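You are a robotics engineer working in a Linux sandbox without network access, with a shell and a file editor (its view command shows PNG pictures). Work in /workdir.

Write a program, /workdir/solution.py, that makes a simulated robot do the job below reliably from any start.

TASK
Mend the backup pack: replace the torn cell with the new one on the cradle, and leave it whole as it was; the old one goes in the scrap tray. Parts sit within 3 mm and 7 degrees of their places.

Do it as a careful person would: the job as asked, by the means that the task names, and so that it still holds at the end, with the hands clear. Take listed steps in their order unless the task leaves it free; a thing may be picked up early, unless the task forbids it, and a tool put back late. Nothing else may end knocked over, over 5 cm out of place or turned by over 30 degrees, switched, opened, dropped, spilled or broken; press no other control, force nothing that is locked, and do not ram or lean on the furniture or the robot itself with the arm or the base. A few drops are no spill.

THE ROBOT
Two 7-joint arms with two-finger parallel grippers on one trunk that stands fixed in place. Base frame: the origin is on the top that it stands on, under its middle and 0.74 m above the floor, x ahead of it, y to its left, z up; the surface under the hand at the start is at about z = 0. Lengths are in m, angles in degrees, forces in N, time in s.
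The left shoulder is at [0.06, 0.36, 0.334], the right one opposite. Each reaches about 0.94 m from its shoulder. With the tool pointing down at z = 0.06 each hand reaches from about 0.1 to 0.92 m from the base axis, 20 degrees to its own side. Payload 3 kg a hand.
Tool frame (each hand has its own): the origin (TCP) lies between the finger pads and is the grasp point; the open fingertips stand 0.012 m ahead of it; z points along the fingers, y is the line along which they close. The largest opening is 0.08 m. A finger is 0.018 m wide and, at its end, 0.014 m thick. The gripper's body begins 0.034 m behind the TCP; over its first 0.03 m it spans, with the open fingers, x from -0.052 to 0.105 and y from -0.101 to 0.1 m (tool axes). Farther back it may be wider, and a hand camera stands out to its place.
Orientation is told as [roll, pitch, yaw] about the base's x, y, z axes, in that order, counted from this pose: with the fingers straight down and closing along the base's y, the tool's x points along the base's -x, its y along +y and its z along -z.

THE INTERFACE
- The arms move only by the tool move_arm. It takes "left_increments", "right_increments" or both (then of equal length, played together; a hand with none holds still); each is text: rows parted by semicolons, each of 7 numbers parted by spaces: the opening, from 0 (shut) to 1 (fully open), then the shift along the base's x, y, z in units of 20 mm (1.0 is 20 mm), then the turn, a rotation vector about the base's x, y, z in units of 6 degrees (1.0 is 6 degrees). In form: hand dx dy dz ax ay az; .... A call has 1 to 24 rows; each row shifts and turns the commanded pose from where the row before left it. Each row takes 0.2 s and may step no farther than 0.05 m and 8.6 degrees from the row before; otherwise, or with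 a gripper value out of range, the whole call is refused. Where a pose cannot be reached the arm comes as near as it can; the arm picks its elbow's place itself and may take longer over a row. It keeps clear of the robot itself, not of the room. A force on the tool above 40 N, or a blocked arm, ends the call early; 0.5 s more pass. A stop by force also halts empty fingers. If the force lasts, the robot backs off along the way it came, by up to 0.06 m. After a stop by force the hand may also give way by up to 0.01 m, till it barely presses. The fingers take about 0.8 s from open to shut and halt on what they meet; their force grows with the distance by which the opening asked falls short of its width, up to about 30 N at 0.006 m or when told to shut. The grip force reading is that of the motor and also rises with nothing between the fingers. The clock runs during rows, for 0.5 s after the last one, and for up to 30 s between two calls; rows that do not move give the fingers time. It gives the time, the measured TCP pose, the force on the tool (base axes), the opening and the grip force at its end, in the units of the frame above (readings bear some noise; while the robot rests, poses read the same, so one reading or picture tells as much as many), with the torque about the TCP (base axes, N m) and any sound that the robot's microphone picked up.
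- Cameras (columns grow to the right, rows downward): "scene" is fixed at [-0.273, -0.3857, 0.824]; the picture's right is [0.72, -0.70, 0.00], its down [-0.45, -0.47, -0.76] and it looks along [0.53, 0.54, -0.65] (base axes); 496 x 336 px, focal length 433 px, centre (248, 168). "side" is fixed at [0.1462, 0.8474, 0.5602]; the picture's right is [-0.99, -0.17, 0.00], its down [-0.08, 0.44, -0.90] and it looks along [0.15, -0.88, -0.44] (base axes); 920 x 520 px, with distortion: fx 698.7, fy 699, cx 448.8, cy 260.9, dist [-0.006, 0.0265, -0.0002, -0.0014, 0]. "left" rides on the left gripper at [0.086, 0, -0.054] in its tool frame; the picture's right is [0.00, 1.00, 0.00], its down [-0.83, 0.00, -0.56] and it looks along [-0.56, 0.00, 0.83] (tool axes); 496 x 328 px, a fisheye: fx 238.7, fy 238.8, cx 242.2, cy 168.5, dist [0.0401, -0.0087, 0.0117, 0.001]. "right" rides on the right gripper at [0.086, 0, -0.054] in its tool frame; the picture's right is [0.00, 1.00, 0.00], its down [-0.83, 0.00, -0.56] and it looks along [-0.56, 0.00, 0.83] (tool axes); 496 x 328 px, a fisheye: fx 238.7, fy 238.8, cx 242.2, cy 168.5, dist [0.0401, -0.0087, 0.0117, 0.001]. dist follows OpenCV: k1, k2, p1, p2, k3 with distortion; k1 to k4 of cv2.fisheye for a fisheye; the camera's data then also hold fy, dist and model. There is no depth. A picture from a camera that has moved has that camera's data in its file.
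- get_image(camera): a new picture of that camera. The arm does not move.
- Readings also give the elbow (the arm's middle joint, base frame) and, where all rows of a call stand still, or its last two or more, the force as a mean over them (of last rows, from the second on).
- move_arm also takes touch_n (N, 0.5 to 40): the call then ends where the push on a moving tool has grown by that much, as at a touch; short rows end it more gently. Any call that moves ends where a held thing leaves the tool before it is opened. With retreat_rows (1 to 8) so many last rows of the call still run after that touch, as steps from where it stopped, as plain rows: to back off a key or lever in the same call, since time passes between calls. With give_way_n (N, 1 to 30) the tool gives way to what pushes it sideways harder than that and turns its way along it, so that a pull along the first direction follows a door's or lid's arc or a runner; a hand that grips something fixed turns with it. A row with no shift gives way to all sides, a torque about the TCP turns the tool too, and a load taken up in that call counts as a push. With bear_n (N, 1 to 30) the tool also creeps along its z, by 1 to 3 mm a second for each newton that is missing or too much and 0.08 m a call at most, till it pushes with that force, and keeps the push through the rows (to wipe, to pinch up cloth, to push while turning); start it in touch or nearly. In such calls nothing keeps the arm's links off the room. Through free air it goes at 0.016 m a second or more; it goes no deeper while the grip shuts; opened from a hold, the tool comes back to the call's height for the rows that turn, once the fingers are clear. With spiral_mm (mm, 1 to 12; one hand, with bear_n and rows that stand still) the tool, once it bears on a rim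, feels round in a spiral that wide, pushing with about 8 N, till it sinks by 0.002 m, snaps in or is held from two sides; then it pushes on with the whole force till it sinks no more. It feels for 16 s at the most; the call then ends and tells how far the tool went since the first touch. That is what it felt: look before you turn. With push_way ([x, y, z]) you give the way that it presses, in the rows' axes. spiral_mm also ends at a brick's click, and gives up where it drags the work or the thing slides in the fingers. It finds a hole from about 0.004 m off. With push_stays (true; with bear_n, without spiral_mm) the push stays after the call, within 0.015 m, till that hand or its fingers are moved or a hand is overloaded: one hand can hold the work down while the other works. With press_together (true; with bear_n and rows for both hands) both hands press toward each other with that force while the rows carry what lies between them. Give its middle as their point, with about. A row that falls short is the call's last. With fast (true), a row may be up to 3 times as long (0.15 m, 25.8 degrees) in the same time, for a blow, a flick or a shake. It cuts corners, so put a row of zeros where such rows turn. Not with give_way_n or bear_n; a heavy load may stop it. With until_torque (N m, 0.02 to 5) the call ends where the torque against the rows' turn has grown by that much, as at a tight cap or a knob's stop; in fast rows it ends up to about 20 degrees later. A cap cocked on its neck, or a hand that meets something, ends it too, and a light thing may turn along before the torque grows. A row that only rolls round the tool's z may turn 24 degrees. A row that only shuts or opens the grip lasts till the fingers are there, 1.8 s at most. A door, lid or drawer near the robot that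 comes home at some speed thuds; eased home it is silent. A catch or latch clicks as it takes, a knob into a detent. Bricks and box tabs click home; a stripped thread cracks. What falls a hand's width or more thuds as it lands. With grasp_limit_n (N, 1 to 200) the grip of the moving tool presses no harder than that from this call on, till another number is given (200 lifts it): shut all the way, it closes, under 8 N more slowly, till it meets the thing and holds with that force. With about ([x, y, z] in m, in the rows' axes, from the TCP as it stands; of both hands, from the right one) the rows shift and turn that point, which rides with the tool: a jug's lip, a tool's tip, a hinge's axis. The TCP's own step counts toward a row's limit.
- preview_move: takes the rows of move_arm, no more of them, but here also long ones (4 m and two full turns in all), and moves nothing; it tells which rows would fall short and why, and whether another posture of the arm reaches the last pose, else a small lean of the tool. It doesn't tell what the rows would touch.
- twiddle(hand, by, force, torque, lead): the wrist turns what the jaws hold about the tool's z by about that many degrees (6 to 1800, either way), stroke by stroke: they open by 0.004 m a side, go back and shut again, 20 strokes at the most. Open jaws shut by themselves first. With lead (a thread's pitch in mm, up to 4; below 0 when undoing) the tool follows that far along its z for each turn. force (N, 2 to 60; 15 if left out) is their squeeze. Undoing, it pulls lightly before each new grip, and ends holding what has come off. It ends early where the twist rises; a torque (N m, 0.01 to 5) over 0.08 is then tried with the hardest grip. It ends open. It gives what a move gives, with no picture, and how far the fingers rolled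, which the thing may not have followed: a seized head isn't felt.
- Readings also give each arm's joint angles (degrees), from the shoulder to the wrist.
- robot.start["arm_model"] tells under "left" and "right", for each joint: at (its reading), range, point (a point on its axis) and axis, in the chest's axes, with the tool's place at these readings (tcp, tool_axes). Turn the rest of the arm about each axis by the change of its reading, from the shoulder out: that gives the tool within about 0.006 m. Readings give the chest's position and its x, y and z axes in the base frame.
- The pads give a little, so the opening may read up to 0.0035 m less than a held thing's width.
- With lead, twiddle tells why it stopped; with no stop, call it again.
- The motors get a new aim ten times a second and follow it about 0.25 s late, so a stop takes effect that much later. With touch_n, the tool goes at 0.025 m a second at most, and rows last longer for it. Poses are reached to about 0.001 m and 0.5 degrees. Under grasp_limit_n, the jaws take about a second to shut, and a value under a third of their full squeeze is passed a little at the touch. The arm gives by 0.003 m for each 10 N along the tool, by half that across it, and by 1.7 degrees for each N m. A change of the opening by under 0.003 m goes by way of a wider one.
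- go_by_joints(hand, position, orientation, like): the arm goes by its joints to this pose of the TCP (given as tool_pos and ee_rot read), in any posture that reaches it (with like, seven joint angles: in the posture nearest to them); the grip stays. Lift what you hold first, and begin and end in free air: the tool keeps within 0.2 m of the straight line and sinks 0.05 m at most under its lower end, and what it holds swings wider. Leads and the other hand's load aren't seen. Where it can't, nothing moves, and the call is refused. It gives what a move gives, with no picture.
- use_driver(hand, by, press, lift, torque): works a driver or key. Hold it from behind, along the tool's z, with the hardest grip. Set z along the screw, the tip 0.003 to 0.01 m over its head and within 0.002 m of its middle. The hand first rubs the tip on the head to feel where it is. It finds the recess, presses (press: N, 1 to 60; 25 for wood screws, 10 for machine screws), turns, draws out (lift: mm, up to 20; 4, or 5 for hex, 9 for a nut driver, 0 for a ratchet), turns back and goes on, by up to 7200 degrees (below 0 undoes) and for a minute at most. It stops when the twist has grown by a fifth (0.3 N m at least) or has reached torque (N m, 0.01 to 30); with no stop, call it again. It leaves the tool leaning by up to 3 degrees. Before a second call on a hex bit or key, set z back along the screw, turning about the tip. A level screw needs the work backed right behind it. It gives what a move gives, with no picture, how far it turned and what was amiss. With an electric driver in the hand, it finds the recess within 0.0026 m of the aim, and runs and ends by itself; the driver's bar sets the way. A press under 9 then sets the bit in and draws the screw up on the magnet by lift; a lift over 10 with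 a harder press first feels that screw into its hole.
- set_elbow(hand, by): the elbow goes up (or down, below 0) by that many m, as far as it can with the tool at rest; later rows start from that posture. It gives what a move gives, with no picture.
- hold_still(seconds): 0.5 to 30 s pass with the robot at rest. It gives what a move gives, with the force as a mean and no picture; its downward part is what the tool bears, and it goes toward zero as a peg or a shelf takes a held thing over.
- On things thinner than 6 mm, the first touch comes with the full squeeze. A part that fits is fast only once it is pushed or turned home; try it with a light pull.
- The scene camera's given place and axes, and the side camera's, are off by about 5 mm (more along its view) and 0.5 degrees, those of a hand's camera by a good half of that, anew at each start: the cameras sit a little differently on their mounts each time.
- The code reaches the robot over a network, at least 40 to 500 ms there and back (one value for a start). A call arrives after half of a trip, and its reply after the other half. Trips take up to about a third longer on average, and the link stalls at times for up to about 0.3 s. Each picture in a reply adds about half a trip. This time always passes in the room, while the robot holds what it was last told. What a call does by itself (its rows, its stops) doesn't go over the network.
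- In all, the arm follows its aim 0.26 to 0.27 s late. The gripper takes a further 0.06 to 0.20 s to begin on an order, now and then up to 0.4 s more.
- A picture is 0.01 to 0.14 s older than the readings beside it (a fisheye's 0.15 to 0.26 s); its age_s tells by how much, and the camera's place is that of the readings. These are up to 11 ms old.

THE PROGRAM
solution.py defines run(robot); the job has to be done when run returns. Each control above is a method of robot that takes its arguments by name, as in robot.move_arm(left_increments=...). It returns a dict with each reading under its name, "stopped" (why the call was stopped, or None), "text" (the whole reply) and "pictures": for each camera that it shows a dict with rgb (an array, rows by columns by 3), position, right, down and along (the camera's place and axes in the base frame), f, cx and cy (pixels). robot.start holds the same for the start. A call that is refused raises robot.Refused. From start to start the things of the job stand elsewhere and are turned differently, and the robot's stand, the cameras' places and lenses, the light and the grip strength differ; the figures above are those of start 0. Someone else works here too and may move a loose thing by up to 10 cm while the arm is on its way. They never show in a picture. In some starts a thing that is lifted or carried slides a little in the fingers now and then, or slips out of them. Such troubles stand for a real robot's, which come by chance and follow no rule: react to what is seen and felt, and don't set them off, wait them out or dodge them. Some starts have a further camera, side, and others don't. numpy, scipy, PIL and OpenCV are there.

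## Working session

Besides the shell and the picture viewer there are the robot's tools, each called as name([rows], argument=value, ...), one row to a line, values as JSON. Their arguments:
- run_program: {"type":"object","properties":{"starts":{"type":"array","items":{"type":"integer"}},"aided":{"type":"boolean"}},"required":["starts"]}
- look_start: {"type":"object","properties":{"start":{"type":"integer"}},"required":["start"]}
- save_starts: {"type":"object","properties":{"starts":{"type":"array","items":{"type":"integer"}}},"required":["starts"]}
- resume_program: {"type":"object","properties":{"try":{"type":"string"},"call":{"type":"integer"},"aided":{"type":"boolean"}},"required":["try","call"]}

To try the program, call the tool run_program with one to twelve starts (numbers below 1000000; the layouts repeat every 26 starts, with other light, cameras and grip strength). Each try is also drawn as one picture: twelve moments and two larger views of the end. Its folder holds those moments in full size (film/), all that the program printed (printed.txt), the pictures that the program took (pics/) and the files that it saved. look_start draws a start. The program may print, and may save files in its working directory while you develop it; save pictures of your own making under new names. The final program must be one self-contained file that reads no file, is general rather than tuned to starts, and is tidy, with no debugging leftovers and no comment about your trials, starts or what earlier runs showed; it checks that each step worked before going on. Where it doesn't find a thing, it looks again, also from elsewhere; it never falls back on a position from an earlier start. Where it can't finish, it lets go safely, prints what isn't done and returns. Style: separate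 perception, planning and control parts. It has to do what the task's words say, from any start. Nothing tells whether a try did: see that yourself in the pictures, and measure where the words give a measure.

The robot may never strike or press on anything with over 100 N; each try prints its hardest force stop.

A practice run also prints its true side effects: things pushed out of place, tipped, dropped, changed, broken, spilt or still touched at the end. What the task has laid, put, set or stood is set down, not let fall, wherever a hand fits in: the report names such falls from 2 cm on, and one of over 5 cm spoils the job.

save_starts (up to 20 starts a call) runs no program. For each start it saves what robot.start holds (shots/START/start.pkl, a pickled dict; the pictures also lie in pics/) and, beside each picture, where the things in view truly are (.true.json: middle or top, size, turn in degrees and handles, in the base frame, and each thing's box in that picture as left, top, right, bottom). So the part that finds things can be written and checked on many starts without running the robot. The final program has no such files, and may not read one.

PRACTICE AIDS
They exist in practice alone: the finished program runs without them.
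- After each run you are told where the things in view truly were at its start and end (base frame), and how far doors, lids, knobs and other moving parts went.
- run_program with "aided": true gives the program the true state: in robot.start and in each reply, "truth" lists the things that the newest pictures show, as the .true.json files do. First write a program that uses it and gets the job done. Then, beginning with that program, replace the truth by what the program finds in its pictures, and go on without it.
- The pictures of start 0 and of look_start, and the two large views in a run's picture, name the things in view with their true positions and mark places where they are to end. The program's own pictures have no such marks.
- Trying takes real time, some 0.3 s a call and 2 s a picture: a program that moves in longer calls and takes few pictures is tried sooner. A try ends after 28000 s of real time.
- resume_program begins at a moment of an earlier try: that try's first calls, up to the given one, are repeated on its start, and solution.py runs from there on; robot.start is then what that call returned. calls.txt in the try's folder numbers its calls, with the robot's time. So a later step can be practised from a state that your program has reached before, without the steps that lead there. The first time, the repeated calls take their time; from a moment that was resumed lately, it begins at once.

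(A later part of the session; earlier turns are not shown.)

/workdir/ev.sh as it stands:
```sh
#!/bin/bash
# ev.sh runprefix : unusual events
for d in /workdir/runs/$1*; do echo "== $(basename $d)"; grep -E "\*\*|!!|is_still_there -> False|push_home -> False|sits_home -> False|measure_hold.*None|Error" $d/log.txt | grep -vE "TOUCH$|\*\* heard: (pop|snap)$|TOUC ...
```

run_program(starts=[244,254], aided=true)

```text
start 244: the program ran to its end; ended at 529 s after 396 calls; force stops 1, the hardest at 40 N; side effects: none; picture: runs/036_start244/film.png
truly, at the start (base frame, m): cell middle [0.311, 0.22, 0.017], turned -110.0 degrees; pack lid middle [0.348, -0.03, 0.049], turned -90.0 degrees; scrap top [0.303, -0.25, 0.004], turned -90.0 degrees; pack leaflet middle [0.547, -0.04, 0.133], turned -92.0 degrees; scrap tray middle [0.303, -0.25, 0.013], turned -90.0 degrees; thumb nut middle [0.483, -0.49, 0.007], turned -90.0 degrees; module cell middle [0.303, -0.488, 0.037], turned 51.0 degrees; lower holder middle [0.408, -0.525, 0.043], turned -90.0 degrees; module cell middle [0.263, -0.488, 0.037], turned -90.0 degrees; module cell middle [0.303, -0.526, 0.037], turned -43.0 degrees; thumb nut middle [0.483, -0.555, 0.007], turned -90.0 degrees; cradle middle [0.311, 0.221, 0.008], turned -110.0 degrees; module cell middle [0.263, -0.526, 0.037], turned 4.0 degrees
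truly, at the end (base frame, m): cell middle [0.348, 0.018, 0.017], turned -90.0 degrees; cell middle [0.348, -0.013, 0.017], turned -90.0 degrees; cell middle [0.347, -0.046, 0.017], turned -90.0 degrees; cell middle [0.348, -0.078, 0.017], turned -90.0 degrees; cell clip middle [0.326, -0.03, 0.032], turned -90.0 degrees; pack lid middle [0.348, -0.03, 0.049], turned -90.0 degrees; torn cell middle [0.302, -0.252, 0.013], turned -90.0 degrees; scrap top [0.303, -0.25, 0.004], turned -90.0 degrees; pack leaflet middle [0.547, -0.04, 0.133], turned -92.0 degrees; scrap tray middle [0.303, -0.25, 0.013], turned -90.0 degrees; cradle middle [0.311, 0.221, 0.008], turned -111.0 degrees
The new cell is in, the pack is closed and the torn cell lies in the scrap tray.

start 254: the program ran to its end; ended at 503 s after 397 calls; force stops 1, the hardest at 40 N; side effects: none; picture: runs/036_start254/film.png
truly, at the start (base frame, m): cell middle [0.223, 0.236, 0.017], turned -88.0 degrees; pack lid middle [0.298, 0.07, 0.049], turned -90.0 degrees; scrap top [0.253, -0.15, 0.004], turned -90.0 degrees; pack leaflet middle [0.504, 0.166, 0.133], turned -84.0 degrees
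truly, at the end (base frame, m): cell middle [0.297, 0.054, 0.017], turned -90.0 degrees; pack lid middle [0.298, 0.07, 0.049], turned -90.0 degrees; torn cell middle [0.268, -0.135, 0.013], turned -60.0 degrees; scrap top [0.253, -0.15, 0.004], turned -90.0 degrees; pack leaflet middle [0.504, 0.166, 0.133], turned -84.0 degrees; cradle middle [0.223, 0.237, 0.008], turned -88.0 degrees; scrap tray middle [0.253, -0.15, 0.013], turned -90.0 degrees
The new cell is in, the pack is closed and the torn cell lies in the scrap tray.
```

```bash
cd /workdir && ./ev.sh 036 60 220
```

```text
== 036_start244
 420.9 #308 . r n7 T p[401.7, 218.8, 12.3] F[-0.2, -0.3, -0.7] w25.8 s2 ** stopped in row 7 (right hand): the force on the tool passed its limit at 40 N (the readings are from after the stop)
== 036_start254
 346.5 #265 . r n3 p[190.0, -18.5, 12.7] F[-0.9, 0.7, -0.2] w23.8 s14 ** stopped in row 1 (right hand): the force on the tool passed its limit at 40 N (the readings are from after the stop)
```

```bash
cd /workdir && cat ev.sh sh.sh br.sh build.sh; wc -l src/*.py; ls runs/036_start244
```

```text
#!/bin/bash
# ev.sh runprefix : unusual events
for d in /workdir/runs/$1*; do echo "== $(basename $d)"; grep -E "\*\*|!!|is_still_there -> False|push_home -> False|sits_home -> False|measure_hold.*None|Error" $d/log.txt | grep -vE "TOUCH$|\*\* heard: (pop|snap)$|TOUCH \| heard: snap$" | sed -E 's/ +/ /g; s/ r\[[^]]*\]//; s/; the commanded pose is now the measured one//' | cut -c1-${3:-170} | head -${2:-6}; done
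#!/bin/bash
# sh.sh run from to : log lines between calls
awk -v a=$2 -v b=$3 '{n=substr($2,2)+0; if(n>=a&&n<=b)print}' /workdir/runs/$1/log.txt | sed -E 's/ +/ /g' | grep -vE "LOOK v[0-9]+( TRUE )?$|> (use|is_still_there|sits_home)" | cut -c1-${4:-200}
#!/bin/bash
# br.sh run from to : brief story
./sh.sh $1 $2 $3 260 | grep -E "heard: thud|limit|blocked|DROP|!!|> (press|set_aside|move)|= (search_any|sits_home -> F|stroke|push_home -> F)|choose|hold.*None" | cut -d' ' -f2- | sed -E 's/ r\[[^]]*\]//; s/, (\[[^]]*\]|None), \([a-z0-9 ,]*\)\)//; s/= search_anyhow\(/S/; s/= choose_grip\(\) -> /G/; s/ cpu [0-9.]+//; s/Mishap in //; s/\.0([] |])/\1/g' | grep -v "heard: thud$" | cut -c1-${4:-100}
#!/bin/bash
# build.sh [final | extra files...]
cd /workdir
if [ "$1" = final ]; then cat src/*.py > solution.py; else cat src/*.py harness.py "$@" > solution.py; fi
python -m py_compile solution.py && wc -l solution.py
  223 src/a_geometry.py
  134 src/b_things.py
  202 src/c_vision.py
  214 src/d_search.py
  284 src/e_planning.py
  157 src/f_control.py
  535 src/g_task.py
 1749 total
calls.txt
film
film.png
joints.txt
log.txt
pics
printed.txt
solution.py
v000.pkl
v001.pkl
v002.pkl
v003.pkl
v004.pkl
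v005.pkl
v006.pkl
v007.pkl
v008.pkl
v009.pkl
v010.pkl
v011.pkl
v012.pkl
v013.pkl
v014.pkl
v015.pkl
v016.pkl
v017.pkl
v018.pkl
v019.pkl
v020.pkl
v021.pkl
v022.pkl
v023.pkl
v024.pkl
v025.pkl
v026.pkl
v027.pkl
v028.pkl
v029.pkl
v030.pkl
v031.pkl
v032.pkl
v033.pkl
v034.pkl
v035.pkl
v036.pkl
v037.pkl
v038.pkl
v039.pkl
v040.pkl
v041.pkl
v042.pkl
v043.pkl
v044.pkl
v045.pkl
v046.pkl
v047.pkl
v048.pkl
v049.pkl
v050.pkl
v051.pkl
v052.pkl
v053.pkl
v054.pkl
v055.pkl
v056.pkl
v057.pkl
v058.pkl
v059.pkl
v060.pkl
v061.pkl
v062.pkl
v063.pkl
v064.pkl
v065.pkl
```

```bash
cd /workdir && ./sh.sh 036_start244 296 325 260
```

```text
 407.8 #296 . r n5 p[370.8, -29.3, 56.8] r[-0.1, -0.9, 90.0] F[0.3, 0.5, -0.3] w26.0 s0 
 409.0 #297 . r n3 p[370.2, -28.7, 89.7] r[-0.1, -0.9, 90.0] F[0.3, -0.5, -0.6] w26.0 s-0 
 410.8 #298 . r n3 p[370.0, -28.6, 90.3] r[-0.1, -0.9, 90.0] F[0.3, -0.9, -0.3] w79.8 s-1 
 410.8 #299 LOOK v50 TRUE cell clip [0.37, -0.03, 0.032] y-90.0 t0
 410.8 #299 fit (v50) far clip n=1 [369.7 -29.7 41.7|-0.0 1.4 89.6] share 0.92 like 1.00
 410.8 #299 = sits_home -> True
 410.8 #299 = seat -> True
 410.8 #299 > move(near clip, ., .)
 410.8 #299 > pick_up(near clip, .)
 410.8 #300 = choose_grip() -> (hold[0.0 0.0 0.0|0.0 0.0 0.0],0.026)
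 413.9 #302 . r n10 p[400.5, 223.7, 90.9] r[0.0, 0.1, 89.2] F[0.3, 0.6, 0.3] w79.8 s2 
 414.9 #303 . r n2 p[401.3, 222.8, 64.7] r[0.0, 0.1, 89.2] F[0.8, -1.0, -0.4] w79.8 s2 
 414.9 #304 LOOK v51 TRUE cell clip [0.402, 0.22, 0.006] y-90.0 t0
 414.9 #304 fit (v51) near clip n=1 [401.2 220.3 13.3|0.0 0.0 89.4] share 0.94 like 1.00
 414.9 #304 = is_still_there -> True
 416.8 #305 . r n3 p[401.3, 222.8, 64.7] r[0.0, 0.1, 89.2] F[0.2, 0.4, 0.2] w25.8 s2 
 418.0 #306 . r n3 p[400.4, 219.7, 35.6] r[-0.1, 0.0, 89.2] F[0.4, 0.1, 0.0] w25.8 s2 
 418.9 #307 . r n1 p[401.2, 219.6, 35.5] r[0.0, 0.0, 89.8] F[-0.6, -0.9, 0.5] w25.8 s2 
 420.9 #308 . r n7 T p[401.7, 218.8, 12.3] r[0.0, 0.0, 89.7] F[-0.2, -0.3, -0.7] w25.8 s2 ** stopped in row 7 (right hand): the force on the tool passed its limit at 40 N (the readings are from after the stop); the commanded pose is now the measured one
 422.5 #309 . r n3 p[401.7, 218.8, 12.2] r[0.0, 0.0, 89.7] F[0.2, -0.1, -0.7] w10.8 s3 
 424.1 #310 . r n5 p[401.9, 218.9, 27.5] r[-0.1, 0.0, 89.7] F[0.0, -0.3, -0.7] w10.8 s3 
 425.3 #311 . r n3 p[402.9, 220.1, 57.5] r[0.0, 0.0, 89.7] F[0.9, 0.2, 0.9] w10.8 s2 
 425.3 #312 LOOK v52 TRUE cell clip [0.403, 0.221, 0.051] y-90.0 t0
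 425.3 #312 fit (v52) near clip n=50 [402.6 220.8 59.4|-0.0 0.8 89.3] share 0.95 like 1.00
 425.3 #312 = measure_hold(v52, near clip, [1.5 0.0 1.1|0.0 0.0 0.0]) -> [0.7 0.3 1.9|-0.0 0.8 -0.4]
 425.3 #313 > seat([325.9 -29.7 40.0|0.0 0.0 89.7])
 429.7 #315 . r n14 p[326.2, -30.8, 98.3] r[0.0, -0.6, 89.8] F[0.4, 0.2, 1.2] w10.8 s1 
 429.7 #316 LOOK v53 TRUE cell clip [0.326, -0.03, 0.091] y-90.0 t1
 429.7 #316 fit (v53) near clip n=50 [325.9 -30.1 100.5|0.0 0.2 89.4] share 0.87 like 1.00
 429.7 #316 = measure_hold(v53, near clip, [0.7 0.3 1.9|-0.0 0.8 -0.4]) -> [0.7 0.3 2.2|-0.0 0.8 -0.4]
 431.4 #317 . r n2 p[326.3, -30.6, 87.8] r[-0.1, -1.1, 90.3] F[0.7, 0.7, -0.7] w10.8 s1 
 434.2 #318 . r n11 T p[325.8, -30.6, 49.6] r[-0.1, -1.1, 90.3] F[0.5, 0.1, 0.0] w10.8 s1 
 434.2 #319 LOOK v54 TRUE cell clip [0.326, -0.029, 0.043] y-90.0 t1
 434.2 #319 fit (v54) near clip n=50 [325.5 -30.1 51.8|-0.1 -0.1 89.9] share 0.91 like 1.00
 434.2 #319 = measure_hold(v54, near clip, [0.7 0.3 2.2|-0.0 0.8 -0.4]) -> [0.6 0.3 2.2|-0.0 1.0 -0.4]
 434.2 #319 > push_home([326.2 -30.2 37.8|-0.0 -1.0 90.0], False)
 437.1 #320 . r n7 T p[326.1, -30.8, 40.0] r[-0.1, -0.7, 90.1] F[-3.0, -3.3, 4.5] w10.8 s1 
 437.9 #321 . r n1 p[325.9, -31.1, 39.2] r[0.0, -0.3, 90.1] F[-2.6, -3.6, 3.8] w10.8 s2 ** heard: snap
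 437.9 #321 = push_home -> True
 439.8 #322 . r n3 p[325.9, -31.1, 39.2] r[0.0, -0.2, 90.1] F[0.0, -0.7, -0.4] w26.3 s2 
 441.4 #323 . r n5 p[326.1, -29.9, 54.1] r[-0.2, -0.7, 90.1] F[0.9, -0.2, 0.7] w26.3 s1 
 442.6 #324 . r n3 p[326.7, -29.2, 87.7] r[0.2, -1.0, 90.1] F[-0.5, 0.7, 0.2] w26.3 s0 
 444.6 #325 . r n3 p[326.7, -29.1, 87.6] r[0.2, -1.0, 90.1] F[-0.2, 0.1, -0.3] w79.8 s0 
```

```bash
cd /workdir && ./sh.sh 036_start254 252 285 260
```

```text
 329.7 #252 . r n3 p[297.8, 56.9, 71.0] r[-0.1, -2.2, 0.3] F[0.1, -0.6, 0.0] w20.3 s3 
 331.6 #253 . r n3 p[298.0, 57.0, 70.9] r[-0.5, -2.4, 0.3] F[0.5, 0.0, 0.3] w79.4 s3 
 331.6 #254 LOOK v45 TRUE cell [0.297, 0.054, 0.017] y-90.0 t90
 331.6 #254 fit (v45) new cell n=1 [298.7 53.8 16.9|0.0 1.7 0.0] share 0.90 like 1.00
 331.6 #254 = sits_home -> True
 331.6 #254 = seat -> True
 331.6 #254 > move(far clip, ., .)
 331.6 #254 > pick_up(far clip, .)
 331.6 #255 = choose_grip() -> (hold[0.0 0.0 0.0|0.0 0.0 0.0],0.026)
 337.1 #257 . r n22 p[189.1, -19.1, 91.0] r[-0.1, -0.1, 150.1] F[0.3, -1.3, 0.4] w79.4 s3 
 338.6 #258 . r n1 p[189.8, -18.6, 90.9] r[-0.1, -0.1, 150.0] F[-0.3, 0.4, -0.2] w79.4 s1 
 339.6 #259 . r n2 p[189.3, -21.0, 64.2] r[-0.1, -0.1, 150.0] F[-0.4, -0.6, -0.6] w79.4 s7 
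 339.6 #260 LOOK v46 TRUE cell clip [0.19, -0.019, 0.006] y-30.0 t0
 339.6 #260 fit (v46) far clip n=1 [189.7 -18.4 13.3|0.0 0.0 149.8] share 0.87 like 1.00
 339.6 #260 = is_still_there -> True
 341.6 #261 . r n3 p[189.3, -21.0, 64.2] r[-0.1, -0.1, 150.0] F[-0.3, 0.0, -0.2] w25.3 s7 
 342.8 #262 . r n3 p[189.6, -16.9, 33.7] r[0.2, 0.3, 149.5] F[0.1, -1.1, 0.2] w25.3 s12 
 343.6 #263 . r n1 p[190.3, -17.9, 35.8] r[-0.1, -0.1, 150.0] F[0.6, -0.4, -0.5] w25.3 s12 
 345.6 #264 . r n7 T p[190.2, -18.1, 12.4] r[0.0, -0.1, 150.1] F[-0.2, 0.4, -0.2] w25.3 s14 
 346.5 #265 . r n3 p[190.0, -18.5, 12.7] r[-0.2, -0.1, 150.0] F[-0.9, 0.7, -0.2] w23.8 s14 ** stopped in row 1 (right hand): the force on the tool passed its limit at 40 N (the readings are from after the stop); the commanded pose is now the measured one
 348.1 #266 . r n3 p[190.0, -18.3, 12.7] r[-0.2, -0.1, 150.1] F[0.0, -0.8, -0.1] w11.1 s14 
 349.7 #267 . r n5 p[191.0, -18.2, 28.5] r[-0.2, -0.1, 150.0] F[-0.5, -0.2, -0.7] w11.1 s13 
 351.1 #268 . r n4 p[189.9, -19.3, 58.0] r[-0.2, -0.1, 150.0] F[0.0, 0.6, 0.1] w11.1 s9 
 351.1 #269 LOOK v47 TRUE cell clip [0.19, -0.019, 0.051] y-30.0 t0
 351.1 #269 fit (v47) far clip n=50 [190.4 -19.7 60.0|-0.2 1.0 149.8] share 0.88 like 1.00
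 351.1 #269 = measure_hold(v47, far clip, [0.2 0.0 0.6|-0.0 0.1 0.0]) -> [-0.6 0.1 2.0|-0.0 1.1 -0.2]
 351.1 #270 > seat([320.0 70.2 40.0|0.0 0.0 90.0])
 355.0 #272 . r n11 p[321.7, 73.0, 96.0] r[0.3, -1.1, 90.5] F[-0.2, 0.0, 0.4] w11.1 s2 
 355.0 #273 LOOK v48 TRUE cell clip [0.322, 0.073, 0.089] y-90.0 t1
 355.0 #273 fit (v48) far clip n=50 [321.4 72.5 97.1|0.3 0.3 90.4] share 0.78 like 1.00
 355.0 #273 = measure_hold(v48, far clip, [-0.6 0.1 2.0|-0.0 1.1 -0.2]) -> [-0.4 0.3 1.1|0.0 1.4 -0.1]
 356.9 #274 . r n2 p[319.6, 69.5, 90.5] r[-0.2, -1.3, 90.0] F[0.4, 0.2, 0.9] w11.1 s3 
 359.8 #275 . r n11 T p[319.0, 69.0, 50.4] r[-0.2, -1.3, 90.0] F[-0.1, -0.1, -0.8] w11.1 s4 
 359.8 #276 LOOK v49 TRUE cell clip [0.319, 0.069, 0.043] y-90.0 t1
 359.8 #276 fit (v49) far clip n=50 [318.7 68.5 51.7|-0.2 0.4 90.0] share 0.91 like 1.00
 359.8 #276 = measure_hold(v49, far clip, [-0.4 0.3 1.1|0.0 1.4 -0.1]) -> [-0.5 0.3 1.3|0.0 1.7 -0.0]
 359.8 #276 > push_home([320.3 70.7 38.7|-0.0 -1.7 90.0], False)
 361.5 #277 . r n1 p[319.6, 70.6, 50.3] r[0.0, -1.7, 89.5] F[-1.0, -0.3, 0.9] w11.1 s4 
 362.3 #278 . r n1 p[319.6, 70.6, 50.2] r[0.0, -1.7, 90.0] F[0.1, 0.3, 0.0] w11.1 s4 
 363.1 #279 . r n1 p[320.7, 71.0, 49.9] r[0.1, -1.7, 90.0] F[0.4, -0.3, 0.9] w11.1 s3 
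 363.9 #280 . r n1 p[320.7, 71.0, 51.1] r[0.0, -1.7, 90.0] F[-0.4, 0.3, 0.5] w11.1 s4 
 364.8 #281 . r n1 p[319.8, 70.5, 51.0] r[0.0, -1.7, 90.0] F[0.1, 0.3, -0.2] w11.1 s4 
 365.6 #282 . r n1 p[319.8, 70.5, 51.0] r[0.0, -1.7, 90.0] F[0.2, -0.3, -0.2] w11.1 s4 
 367.6 #283 . r n7 T p[320.3, 69.7, 40.7] r[0.0, -1.2, 90.0] F[0.0, -0.4, 4.6] w11.1 s4 
 368.4 #284 . r n1 p[320.1, 69.9, 39.4] r[0.1, -1.2, 90.0] F[-4.5, -1.9, 5.8] w11.1 s4 ** heard: snap
 368.4 #284 = push_home -> True
 370.2 #285 . r n3 p[320.1, 69.9, 39.3] r[0.1, -1.1, 90.0] F[-0.6, 0.4, 0.3] w25.8 s4 
```

```bash
cd /workdir && cat src/g_task.py
```

```text
# ======================================================================================
# The task
# ======================================================================================

ATTEMPTS = 12
LOOK_HEIGHT = 0.05      # over a grip, for the last look at a thing
HOVER_HEIGHT = 0.012    # over a seat, for the last look at how a thing is held
PUSH_FORCE = 22.0       # the most that a part is pushed home with
STROKE_FORCE = 3.5      # with which the fingertips bear on a thing that they draw along
SEARCH_STEPS = ((0, 0), (0, 0), (1, 0), (-1, 0), (0, 0.8), (0, -0.8), (2, 0), (-2, 0))  # mm, round a seat
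OUTLOOKS = (            # pairs of high poses over the bench: x, y toward the other arm, z, pitch, yaw
    ((0.42, -0.06, 0.36, 30, 0), (0.36, 0.16, 0.35, 32, 15)),
    ((0.45, 0.26, 0.4, 25, 50), (0.27, 0.08, 0.34, 35, 0)),
    ((0.42, -0.28, 0.4, 30, 0), (0.46, 0.0, 0.42, 15, 0)))
VIEWPOINTS = ((0.015, 0.045), (-0.06, 0), (0.015, -0.045))  # of the camera, round a place that it looks down on
WIDE, NARROW, WEDGING = (  # ways down round a thing: the opening beyond its width, and the gaps to its neighbours
    (0.014, PLAIN), (0.005, replace(TIGHT, fingers=0.0005)), (0.005, replace(TIGHT, fingers=-0.004)))


class Job:
    def __init__(self, robot):
        self.right, self.left = Arm(robot, "right"), Arm(robot, "left")
        self.arm = None
        self.lid, self.board = new_lid(), new_board()
        self.clips = [new_clip("near clip"), new_clip("far clip")]
        self.torn_cell, self.new_cell = new_cell("torn cell", torn=True), new_cell("new cell")
        self.cells = [new_cell(f"cell {number + 1}") for number in range(len(CELL_OFFSETS))]
        self.pack, self.tray, self.cradle, self.leaflet = new_pack(), new_tray(), new_cradle(), new_leaflet()
        self.covers = [self.lid, self.board, *self.clips]
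        self.scene = Scene([self.leaflet, *self.covers, self.pack, self.tray, self.cradle, self.torn_cell,
                            self.new_cell, *self.cells], [self.right.shape, self.left.shape])
        self.mat = None
        self.blocked = []       # places on the mat where something was in the way
        self.failed_grips = []  # poses of the hand in which it didn't get hold

    def steps(self):
        return [("look over the bench", self.get_ready),
                *[(f"take off the {part.name}", partial(self.take_off, part)) for part in self.covers],
                ("find the torn cell", self.find_torn_cell),
                ("put the torn cell in the scrap tray", self.scrap_torn_cell),
                *[(f"fit the {part.name}", partial(self.fit, part)) for part in (self.new_cell, *self.covers[::-1])]]

    # ---- Getting about ---------------------------------------------------------------

    def use(self, arm):
        """One arm works at a time; the other is turned out of its way."""
        if arm is not self.arm:
            (self.left if arm is self.right else self.right).swing_to(REST_BEARING)
            self.arm = arm
            arm.swing_to(WORK_BEARING)

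    def way_to(self, hand, then=()):
        """A way that is clear of the things on the bench, and that the robot says it can take; or None."""
        arm = self.arm
        if distance(arm.aim, arm.pose) > 0.004 or angle_between(arm.aim, arm.pose) > 1.5:
            arm.aim = arm.pose
        ways = self.scene.routes(arm.shape, arm.pose, hand, max(arm.width, arm.opening), arm.load)
        return next((way for way in itertools.islice(ways, 6) if arm.can_follow([*way, *then])), None)

    def can_get_to(self, hand):
        return self.way_to(raised(hand, LOOK_HEIGHT), then=[hand]) is not None

    def go_to(self, hand):
        arm, way = self.arm, self.way_to(hand)
        if way is None:
            raise Mishap("there is no clear way")
        for stops in (way[:-1], way[-1:]):
            if not np.allclose(arm.aim, hand):
                if not arm.follow(stops, step=0.025 if arm.load else 0.035) or distance(arm.pose, stops[-1]) > 0.015:
                    raise Mishap("the hand fell short of where it was sent")
                arm.straighten()

    # ---- Looking ---------------------------------------------------------------------

    def look_from(self, hands, most=None):
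        """Pictures from those of the hand's poses that it can get to."""
        arm, views = self.arm, []
        if not arm.load:
            arm.opening = FULL_OPENING
        for hand in hands:
            if len(views) != most and arm.shape.reaches(hand) and self.scene.clear(
                    arm.shape, hand, max(arm.width, arm.opening), arm.load, LOOKING):
                with suppress(Mishap):
                    self.go_to(hand)
                    views.append(arm.look())
        return views

    def look_down_on(self, pose, height):
        """Pictures of a place from so high above it, and from different sides."""
        eye = self.arm.camera.mount[:3, 3]
        turns = [make_pose(pitch=pitch, yaw=self.arm.shape.sign * yaw)
                 for pitch in (28, 12) for yaw in (0, 45, 90, 135, 180, -45)]
        views = []
        for side in VIEWPOINTS:
            place = np.append(pose[:2, 3] + side, height)
            views += self.look_from([shifted(turn, place + (0, 0, up) - transform(turn, eye))
                                     for up in (0, 0.06) for turn in turns], most=1)
        return views

    def look_over_bench(self, outlook=OUTLOOKS[0]):
        sign = self.arm.shape.sign
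        return self.look_from([make_pose((x, sign * y, z), 0, pitch, sign * yaw) for x, y, z, pitch, yaw in outlook])

    def survey(self, views):
        """Notes where the things round the pack stand."""
        for thing in (self.leaflet, self.tray, self.cradle):
            pose = search(views, thing, [thing.rest_z])
            if pose is not None:
                thing.pose = pose

    def find_pack(self):
        """Finds the closed pack, and corrects the camera by it; gives the pictures from on high."""
        views = []
        for outlook in OUTLOOKS:
            views += self.look_over_bench(outlook)
            pose = search(views, self.lid, [LID_Z])
            if pose is None:
                continue
            self.lid.pose = pose if pose[1, 0] > 0 else pose @ HALF_TURN
            self.pack.pose = at_height(self.lid.pose, 0)
            learn_white(views, self.lid)
            self.survey(views)
            close = self.look_from([make_pose(pose[:3, 3] + (0, 0, 0.07), 0, pitch, self.arm.shape.sign * yaw)
                                    for pitch, yaw in ((10, 0), (0, 90), (10, 175), (0, 135), (0, 45))], most=3)
            pose = calibrate(close, self.lid) if len(close) > 1 else None
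            if pose is not None:
                self.lid.pose, self.pack.pose = pose, at_height(pose, 0)
                return views
        raise GiveUp("the pack is nowhere to be seen")

    def get_ready(self):
        for arm in (self.left, self.right):
            arm.rise(SWING_Z - arm.aim[2, 3], step=0.035)
        views = []
        for arm in (self.left, self.right):
            self.use(arm)
            views += self.find_pack()
        self.survey(views)
        self.mat = FreeMat(views, self.pack)
        self.scene.fence_in(*self.mat.corners())
        self.lid.seat, self.board.seat = self.lid.pose, raised(self.pack.pose, BOARD_Z)
        for clip, offset in zip(self.clips, CLIP_OFFSETS):
            clip.seat = self.pack.pose @ make_pose((0, offset, CLIP_Z))
        for cell, offset in zip(self.cells, CELL_OFFSETS):
            cell.seat = self.pack.pose @ make_pose((offset, 0, CELL_Z), yaw=90)
        for part in self.covers + self.cells:
            part.pose = part.seat
        for thing in (self.tray, self.cradle):
            if thing.pose is None:
                self.find_again(thing)
        self.new_cell.pose = raised(self.cradle.pose, CELL_Z)
        self.find_again(self.new_cell)

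    def lookalikes(self, thing):
        """The things that it must not be mistaken for. No cell in the scrap tray passes for the new one."""
        return [other for other in self.scene.others(thing)
                if other.body.colour == thing.body.colour or (thing, other) == (self.new_cell, self.tray)]

    def find_again(self, thing):
        """Seeks a thing that may lie anyhow: first near where it was, then on the whole bench."""
        taken = self.lookalikes(thing)
        for outlook in (None, *OUTLOOKS):
            last = search_anyhow(self.look_over_bench(outlook), thing, None, taken) if outlook else thing.pose
            for height in () if last is None else (0.21, 0.17):
                views = self.look_down_on(last, height + thing.rest_z)
                pose = search_anyhow(views, thing, last, taken)
                if pose is not None:
                    props = self.scene.hosts(thing, flat(pose, thing.rest_z), within=0.003)
                    thing.pose = laid_flat(views, thing, pose, within=0.003 if props else 0.012)
                    return
        raise Mishap(f"the {thing.name} is nowhere to be seen")

    def is_still_there(self, thing):
        """Looks from where the hand is and notes the thing's pose; tells whether that is as thought."""
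        known, view, taken = thing.pose, self.arm.look(), self.lookalikes(thing)
        pose = best_fit([view], thing, either_way(thing, [known]), LYING, taken=taken)
        if pose is not None and distance(pose, known) < 0.006 and angle_between(pose, known) < 6:
            thing.pose = pose
            return True
        self.find_again(thing)
        return False

    def find_torn_cell(self):
        for height in (0.17, 0.2, 0.15):
            views = self.look_down_on(self.pack.pose, height)
            slot = find_torn_slot(views, self.torn_cell, [cell.seat for cell in self.cells]) if views else None
            if slot is not None:
                self.torn_cell.pose = self.torn_cell.seat = self.new_cell.seat = slot
                next(cell for cell in self.cells if cell.is_in_seat(slot)).pose = None
                return
        raise GiveUp("no one cell stands out as torn")

    def check_hold(self):
        """Measures how the load lies in the fingers now."""
        load = self.arm.load
        hold = measure_hold(self.arm.look(), load.thing, load.hold)
        if hold is not None:
            load.hold = hold

    # ---- Picking up ------------------------------------------------------------------

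    def can_put(self, arm, load, goal, margins=None):
        """Whether the arm can put down at the goal what it holds like that. On the mat there is room to spare."""
        margins = margins or (ROOMY if goal[2, 3] < load.thing.rest_z + 0.001 else PLAIN)
        return self.scene.workable(arm.shape, load, goal, load.opening_at(goal), margins)

    def arms(self):
        return sorted((self.right, self.left), key=lambda arm: arm is not self.arm)

    def grips(self, thing, pose, goals=None, room=WIDE):
        """Each arm and hold that can pick the thing up at the pose and, if given, bring it to a goal."""
        for arm, hold in itertools.product(self.arms(), holds_for(thing)):
            load, hand = Load(thing, hold), pose @ inverse(hold)
            if any(distance(hand, failed) < 0.005 and abs(hand[:3, 1] @ failed[:3, 1]) > 0.9
                   for failed in self.failed_grips):
                continue
            if self.scene.workable(arm.shape, load, pose, load.opening_at(pose, room[0]), room[1]):
                held = Load(thing, squared(thing, hold))
                if goals is None or any(self.can_put(arm, held, goal) for goal in goals):
                    yield arm, load

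    def choose_grip(self, thing, goals, rooms):
        """Calls up the arm that gets at the thing best; gives the hold and the opening to come down with, or None."""
        for room, wanted in itertools.product(rooms, (goals, None)):
            for arm, load in self.grips(thing, thing.pose, wanted, room):
                self.use(arm)
                arm.opening = FULL_OPENING
                if self.can_get_to(thing.pose @ inverse(load.hold)):
                    return load, load.opening_at(thing.pose, room[0])
        return None

    def approach(self, thing, goals):
        """Brings the hand over the thing and makes sure that it lies there; gives the grip."""
        for _ in range(5):
            grip = self.choose_grip(thing, goals(), (WIDE, NARROW))
            if grip is None and self.draw_out(thing):
                self.find_again(thing)
                continue
            grip = grip or self.choose_grip(thing, goals(), [WEDGING])
            if grip is None:
                self.failed_grips.clear()
                raise Mishap(f"no hand gets at the {thing.name}")
            self.go_to(raised(thing.pose @ inverse(grip[0].hold), LOOK_HEIGHT))
            if self.is_still_there(thing):
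                return grip
        raise Mishap(f"the {thing.name} can't be pinned down")

    def pick_up(self, thing, goals):
        load, opening = self.approach(thing, goals)
        arm, hand, width = self.arm, thing.pose @ inverse(load.hold), load.width()
        self.failed_grips.append(hand)
        arm.set_fingers(opening)
        arm.follow([arm.aim_for(raised(hand, 0.022))], step=0.015)
        arm.settle(raised(hand, 0.022), tolerance=0.0004 if opening - width < 0.008 else 0.0008)
        if arm.lower_to(hand[2, 3], touch=10) > 0.003:
            raise Mishap(f"the fingers met something on their way to the {thing.name}")
        arm.set_fingers(0)
        if not width - 0.004 < arm.width < width + (0.001 if thing.round else 0.003):
            self.let_go(opening + 0.003)
            raise Mishap(f"the fingers didn't close on the {thing.name}")
        self.failed_grips.clear()
        arm.load = Load(thing, squared(thing, inverse(arm.pose) @ thing.pose))
        arm.rise(0.016, step=0.004)
        arm.rise(0.03, step=0.015)
        self.check_hold()

    # ---- Working with the shut fingertips ---------------------------------------------

    def point_at(self, hand):
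        self.arm.set_fingers(0)
        self.go_to(raised(hand, LOOK_HEIGHT))
        self.arm.lower_to(hand[2, 3] + 0.012, touch=6, within=0.004)

    def stroke(self, thing, strokes):
        """Draws the fingertips along on the thing's top, by the first of the strokes that there is room for."""
        for hand, shift in strokes:
            for arm in self.arms():
                if not self.scene.can_stroke(arm.shape, thing, hand, shift):
                    continue
                self.use(arm)
                if self.can_get_to(hand):
                    self.point_at(hand)
                    arm.settle(at_height(hand, arm.pose[2, 3]), tolerance=0.0005)
                    arm.bear_down(STROKE_FORCE, lowest=hand[2, 3] - 0.005)
                    arm.follow([shifted(arm.aim, shift)], step=0.003, touch_n=12)
                    thing.pose = shifted(thing.pose, shift)
                    arm.rise(LOOK_HEIGHT, step=0.01)
                    return True
        return False

    def draw_out(self, thing):
        """Slides a cell or clip that is hemmed in to where the fingers have room; tells whether it could."""
        if not thing.slim or thing.is_in_seat(thing.pose):
            return False
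        shifts = (shift for shift in shifts_for(thing)
                  if self.scene.can_slide(thing, shift) and any(self.grips(thing, shifted(thing.pose, 0.9 * shift))))
        return self.stroke(thing, drags_for(thing, shifts))

    def tip_over(self, thing):
        """Lays down a clip that is held wrong side up, and rolls it onto its next face."""
        self.set_aside(thing, lambda spot: any(self.scene.can_stroke(self.arm.shape, thing, hand, 2 * shift)
                                               for hand, shift in tumbles_for(thing, spot)))
        if self.stroke(thing, tumbles_for(thing, thing.pose)):
            thing.upside_down = False

    def press_home(self, thing):
        """Presses on a part that lies loose in its seat. A clip that doesn't snap in then is upside down."""
        arm = self.arm
        for hand in (fingertips_on(thing, thing.seat, yaw) for yaw in (90, -90, 60, -60, 120, -120)):
            if (arm.shape.reaches(hand) and self.scene.clear(arm.shape, raised(hand, 0.008), 0, None, TIGHT)
                    and self.can_get_to(hand)):
                self.point_at(hand)
                self.push_home(hand)
                arm.rise(LOOK_HEIGHT, step=0.01)
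                thing.upside_down = bool(thing.hole_x) and not arm.heard_snap()
                return

    # ---- Putting down ----------------------------------------------------------------

    def hand_for(self, goal):
        return goal @ inverse(self.arm.load.hold)

    def within_reach(self, goals):
        """Those of the goals that the load can be brought to as it is held; cramped ones come last."""
        for margins, goal in itertools.product((None, PLAIN, TIGHT), goals):
            if self.can_put(self.arm, self.arm.load, goal, margins) and self.can_get_to(self.hand_for(goal)):
                yield goal

    def let_go(self, opening):
        self.arm.release(opening)
        self.arm.rise(0.016, step=0.004)
        self.arm.rise(LOOK_HEIGHT - 0.016)

    def set_down(self, goal):
        """Lowers the load till it rests at the goal, and lets go."""
        arm, thing = self.arm, self.arm.load.thing
        self.check_hold()
        arm.follow([arm.aim_for(raised(self.hand_for(goal), 0.035))], step=0.015)
        if arm.lower_to(self.hand_for(goal)[2, 3] + 0.007, touch=3.5, within=0.003) > 0.003:
            raise Mishap(f"something is in the way of the {thing.name}")
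        arm.lower(0.017, touch=2.5, step=0.001)
        arm.lower_to(self.hand_for(goal)[2, 3], touch=3, within=0.003)
        resting = flat(thing.pose, goal[2, 3])
        self.let_go(arm.width + 0.014)
        thing.pose = resting

    def push_home(self, hand, loosely=False):
        """One try at going down to that pose till a part snaps in; tells whether it lies in its seat at least."""
        arm = self.arm
        arm.settle(at_height(hand, arm.pose[2, 3]))
        free_force = arm.force[2]
        arm.sounds.clear()
        arm.lower(arm.pose[2, 3] - hand[2, 3] - 0.001, touch=8)
        for _ in range(24):
            push, lack = arm.force[2] - free_force, arm.pose[2, 3] - hand[2, 3]
            if arm.heard_snap() or (loosely and push > 6 and lack < 0.0018):
                return True
            if push > PUSH_FORCE or lack < -0.004:
                return not loosely and lack < 0.0035
            arm.play([raised(arm.aim, -0.0012)])
        return False

    def seat(self, goal):
        """Puts the load in its seat and looks whether it sits there."""
        arm, thing = self.arm, self.arm.load.thing
        hover = HOVER_HEIGHT + 0.008 * thing.round
        if thing.upside_down or lies_on_side(arm.view, thing):
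            self.tip_over(thing)
            return False
        self.go_to(raised(self.hand_for(goal), LOOK_HEIGHT + 0.01))
        self.check_hold()
        arm.follow([arm.aim_for(raised(self.hand_for(goal), LOOK_HEIGHT))])
        if arm.lower_to(self.hand_for(goal)[2, 3] + hover, touch=4, within=0.003) > 0.003:
            arm.rise(0.006)
        for step in SEARCH_STEPS:
            self.check_hold()
            if not suits_seat(arm.load):
                break
            if self.push_home(self.hand_for(goal @ nudge((*step, 0, 0, 0, 0))), thing.round or tilt_of(goal) > 1):
                self.let_go(max(arm.load.opening_at(goal), arm.width + 0.0035))
                if not thing.round and not arm.heard_snap():
                    self.press_home(thing)
                return self.sits_home(thing)
            arm.rise(self.hand_for(goal)[2, 3] + hover - arm.aim[2, 3], step=0.005)
        raise Mishap(f"the {thing.name} doesn't go home")

    def sits_home(self, thing):
        self.arm.set_fingers(FULL_OPENING)
        pose = best_fit([self.arm.look()], thing, [thing.seat], SEATED)
        if pose is None:
            self.find_again(thing)
        else:
            thing.pose = levelled(thing, pose)
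        fast = thing.round or self.arm.heard_snap()
        return fast and distance(thing.pose, thing.seat) < 0.0028 and angle_between(thing.pose, thing.seat) < 4

    def park(self, goal):
        """Lays the load on the mat and looks whether it lies flat there."""
        thing = self.arm.load.thing
        try:
            self.go_to(raised(self.hand_for(goal), LOOK_HEIGHT))
            self.set_down(goal)
        finally:
            if self.arm.load:
                self.blocked.append((goal, 0.05))
        return self.is_still_there(thing) or thing.pose[2, 3] < thing.rest_z + 0.003

    def put_in_tray(self, goal):
        self.go_to(raised(self.hand_for(goal), LOOK_HEIGHT + 0.01))
        if not self.is_still_there(self.tray):
            return False
        self.set_down(goal)
        self.arm.set_fingers(FULL_OPENING)
        self.is_still_there(self.torn_cell)
        self.is_still_there(self.tray)
        return lies_in(self.torn_cell, self.tray) and tilt_of(self.torn_cell.pose) < 8

    # ---- Moving a thing, with another attempt after each mishap -----------------------

    def parking(self, thing, near):
        """Places to lay a thing. One that is to stay there leaves room for the fingers and, if tall, for the hand."""
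        reserved = list(self.blocked)
        if thing in self.covers:
            reserved += [(part.pose, part.width / 2 + 0.036) for part in self.covers if part is not thing]
            radius = 0.1 if thing is self.lid else 0.062
            reserved += [(other.pose, radius) for other in (self.pack, self.tray, self.cradle)]
        return parking_goals(thing, self.scene, self.mat, self.right.shape, near, reserved)

    def move(self, thing, goals, put):
        """Brings the thing to one of the goals. Where one grip can't do it, it is gripped anew on the mat."""
        trouble = f"the {thing.name} doesn't stay where it is put"
        for attempt in range(ATTEMPTS):
            try:
                if not self.arm.load:
                    if attempt:
                        self.find_again(thing)
                    self.pick_up(thing, goals)
                wanted = goals()
                goal = next(self.within_reach(wanted), None)
                if goal is None:
                    self.set_aside(thing, lambda spot: any(self.grips(thing, spot, wanted)))
                elif put(goal):
                    return
            except Mishap as mishap:
                trouble = str(mishap)
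                print(f"Trying again: {trouble}.")
                self.back_off()
        raise GiveUp(trouble)

    def set_aside(self, thing, suits):
        """Lays the load on the handiest place on the mat that suits, or else on any."""
        spots = self.parking(thing, thing.seat)
        suitable, any_other = filter(suits, self.within_reach(spots)), self.within_reach(edge_first(thing, spots))
        spot = next(itertools.chain(suitable, any_other), None)
        if spot is None:
            raise Mishap(f"there is no place for the {thing.name}")
        self.park(spot)

    def back_off(self):
        with suppress(Mishap):
            self.arm.rise(max(0.01, 0.13 - self.arm.aim[2, 3]), step=0.012)

    def thrifty_spot(self, parts, choices=25):
        """A place for the first of the parts that leaves places for all the others; None if none does."""
        part, *later = parts
        load, known, tried = Load(part, next(holds_for(part))), part.pose, []
        for spot in self.parking(part, self.pack.pose):
            if len(tried) == choices:
                break
            if (any(distance(spot, other) < 0.04 for other in tried)
                    or not any(self.can_put(arm, load, spot) for arm in (self.right, self.left))):
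                continue
            part.pose = spot
            leaves_room = not later or self.thrifty_spot(later, choices=1) is not None
            part.pose = known
            if leaves_room:
                return spot
            tried.append(spot)
        return None

    def take_off(self, part):
        if part.two_ended:  # it has to go back the same way round
            self.find_again(part)
            if part.pose[:3, 0] @ part.seat[:3, 0] < 0:
                part.seat = part.seat @ HALF_TURN
            part.pose = part.seat
        spot = self.thrifty_spot(self.covers[self.covers.index(part):] + [self.new_cell])

        def goals():
            spots = self.parking(part, self.pack.pose)
            return sorted(spots, key=lambda other: spot is None or not np.allclose(other, spot))

        self.move(part, goals, self.park)

    def scrap_torn_cell(self):
        try:
            self.move(self.torn_cell, lambda: tray_goals(self.torn_cell, self.tray), self.put_in_tray)
        except GiveUp:
            if self.arm.load or not lies_in(self.torn_cell, self.tray):
                raise
            print("The torn cell slipped into the scrap tray and stays there as it fell.")

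    def fit(self, part):
        self.move(part, partial(seat_goals, part), self.seat)

    def stand_clear(self):
        """Sets down what is still held, and takes the hand away."""
        arm = self.arm
        if arm is None:
            return
        with suppress(Mishap):
            if arm.load:
                self.set_aside(arm.load.thing, lambda spot: True)
        with suppress(Mishap):
            if arm.load:
                arm.lower(arm.pose[2, 3], touch=3)
                self.let_go(arm.width + 0.008)
        arm.rise(max(0.0, 0.33 - arm.aim[2, 3]))


def run(robot):
    job = Job(robot)
    steps = job.steps()
    try:
        while steps:
            steps[0][1]()
            steps.pop(0)
    except (GiveUp, Mishap, robot.Refused) as trouble:
        print(f"Stopped: {trouble}. Not done: {'; '.join(name for name, _ in steps)}.")
    else:
        print("The new cell is in, the pack is closed and the torn cell lies in the scrap tray.")
    with suppress(Mishap, robot.Refused):
        job.stand_clear()
```

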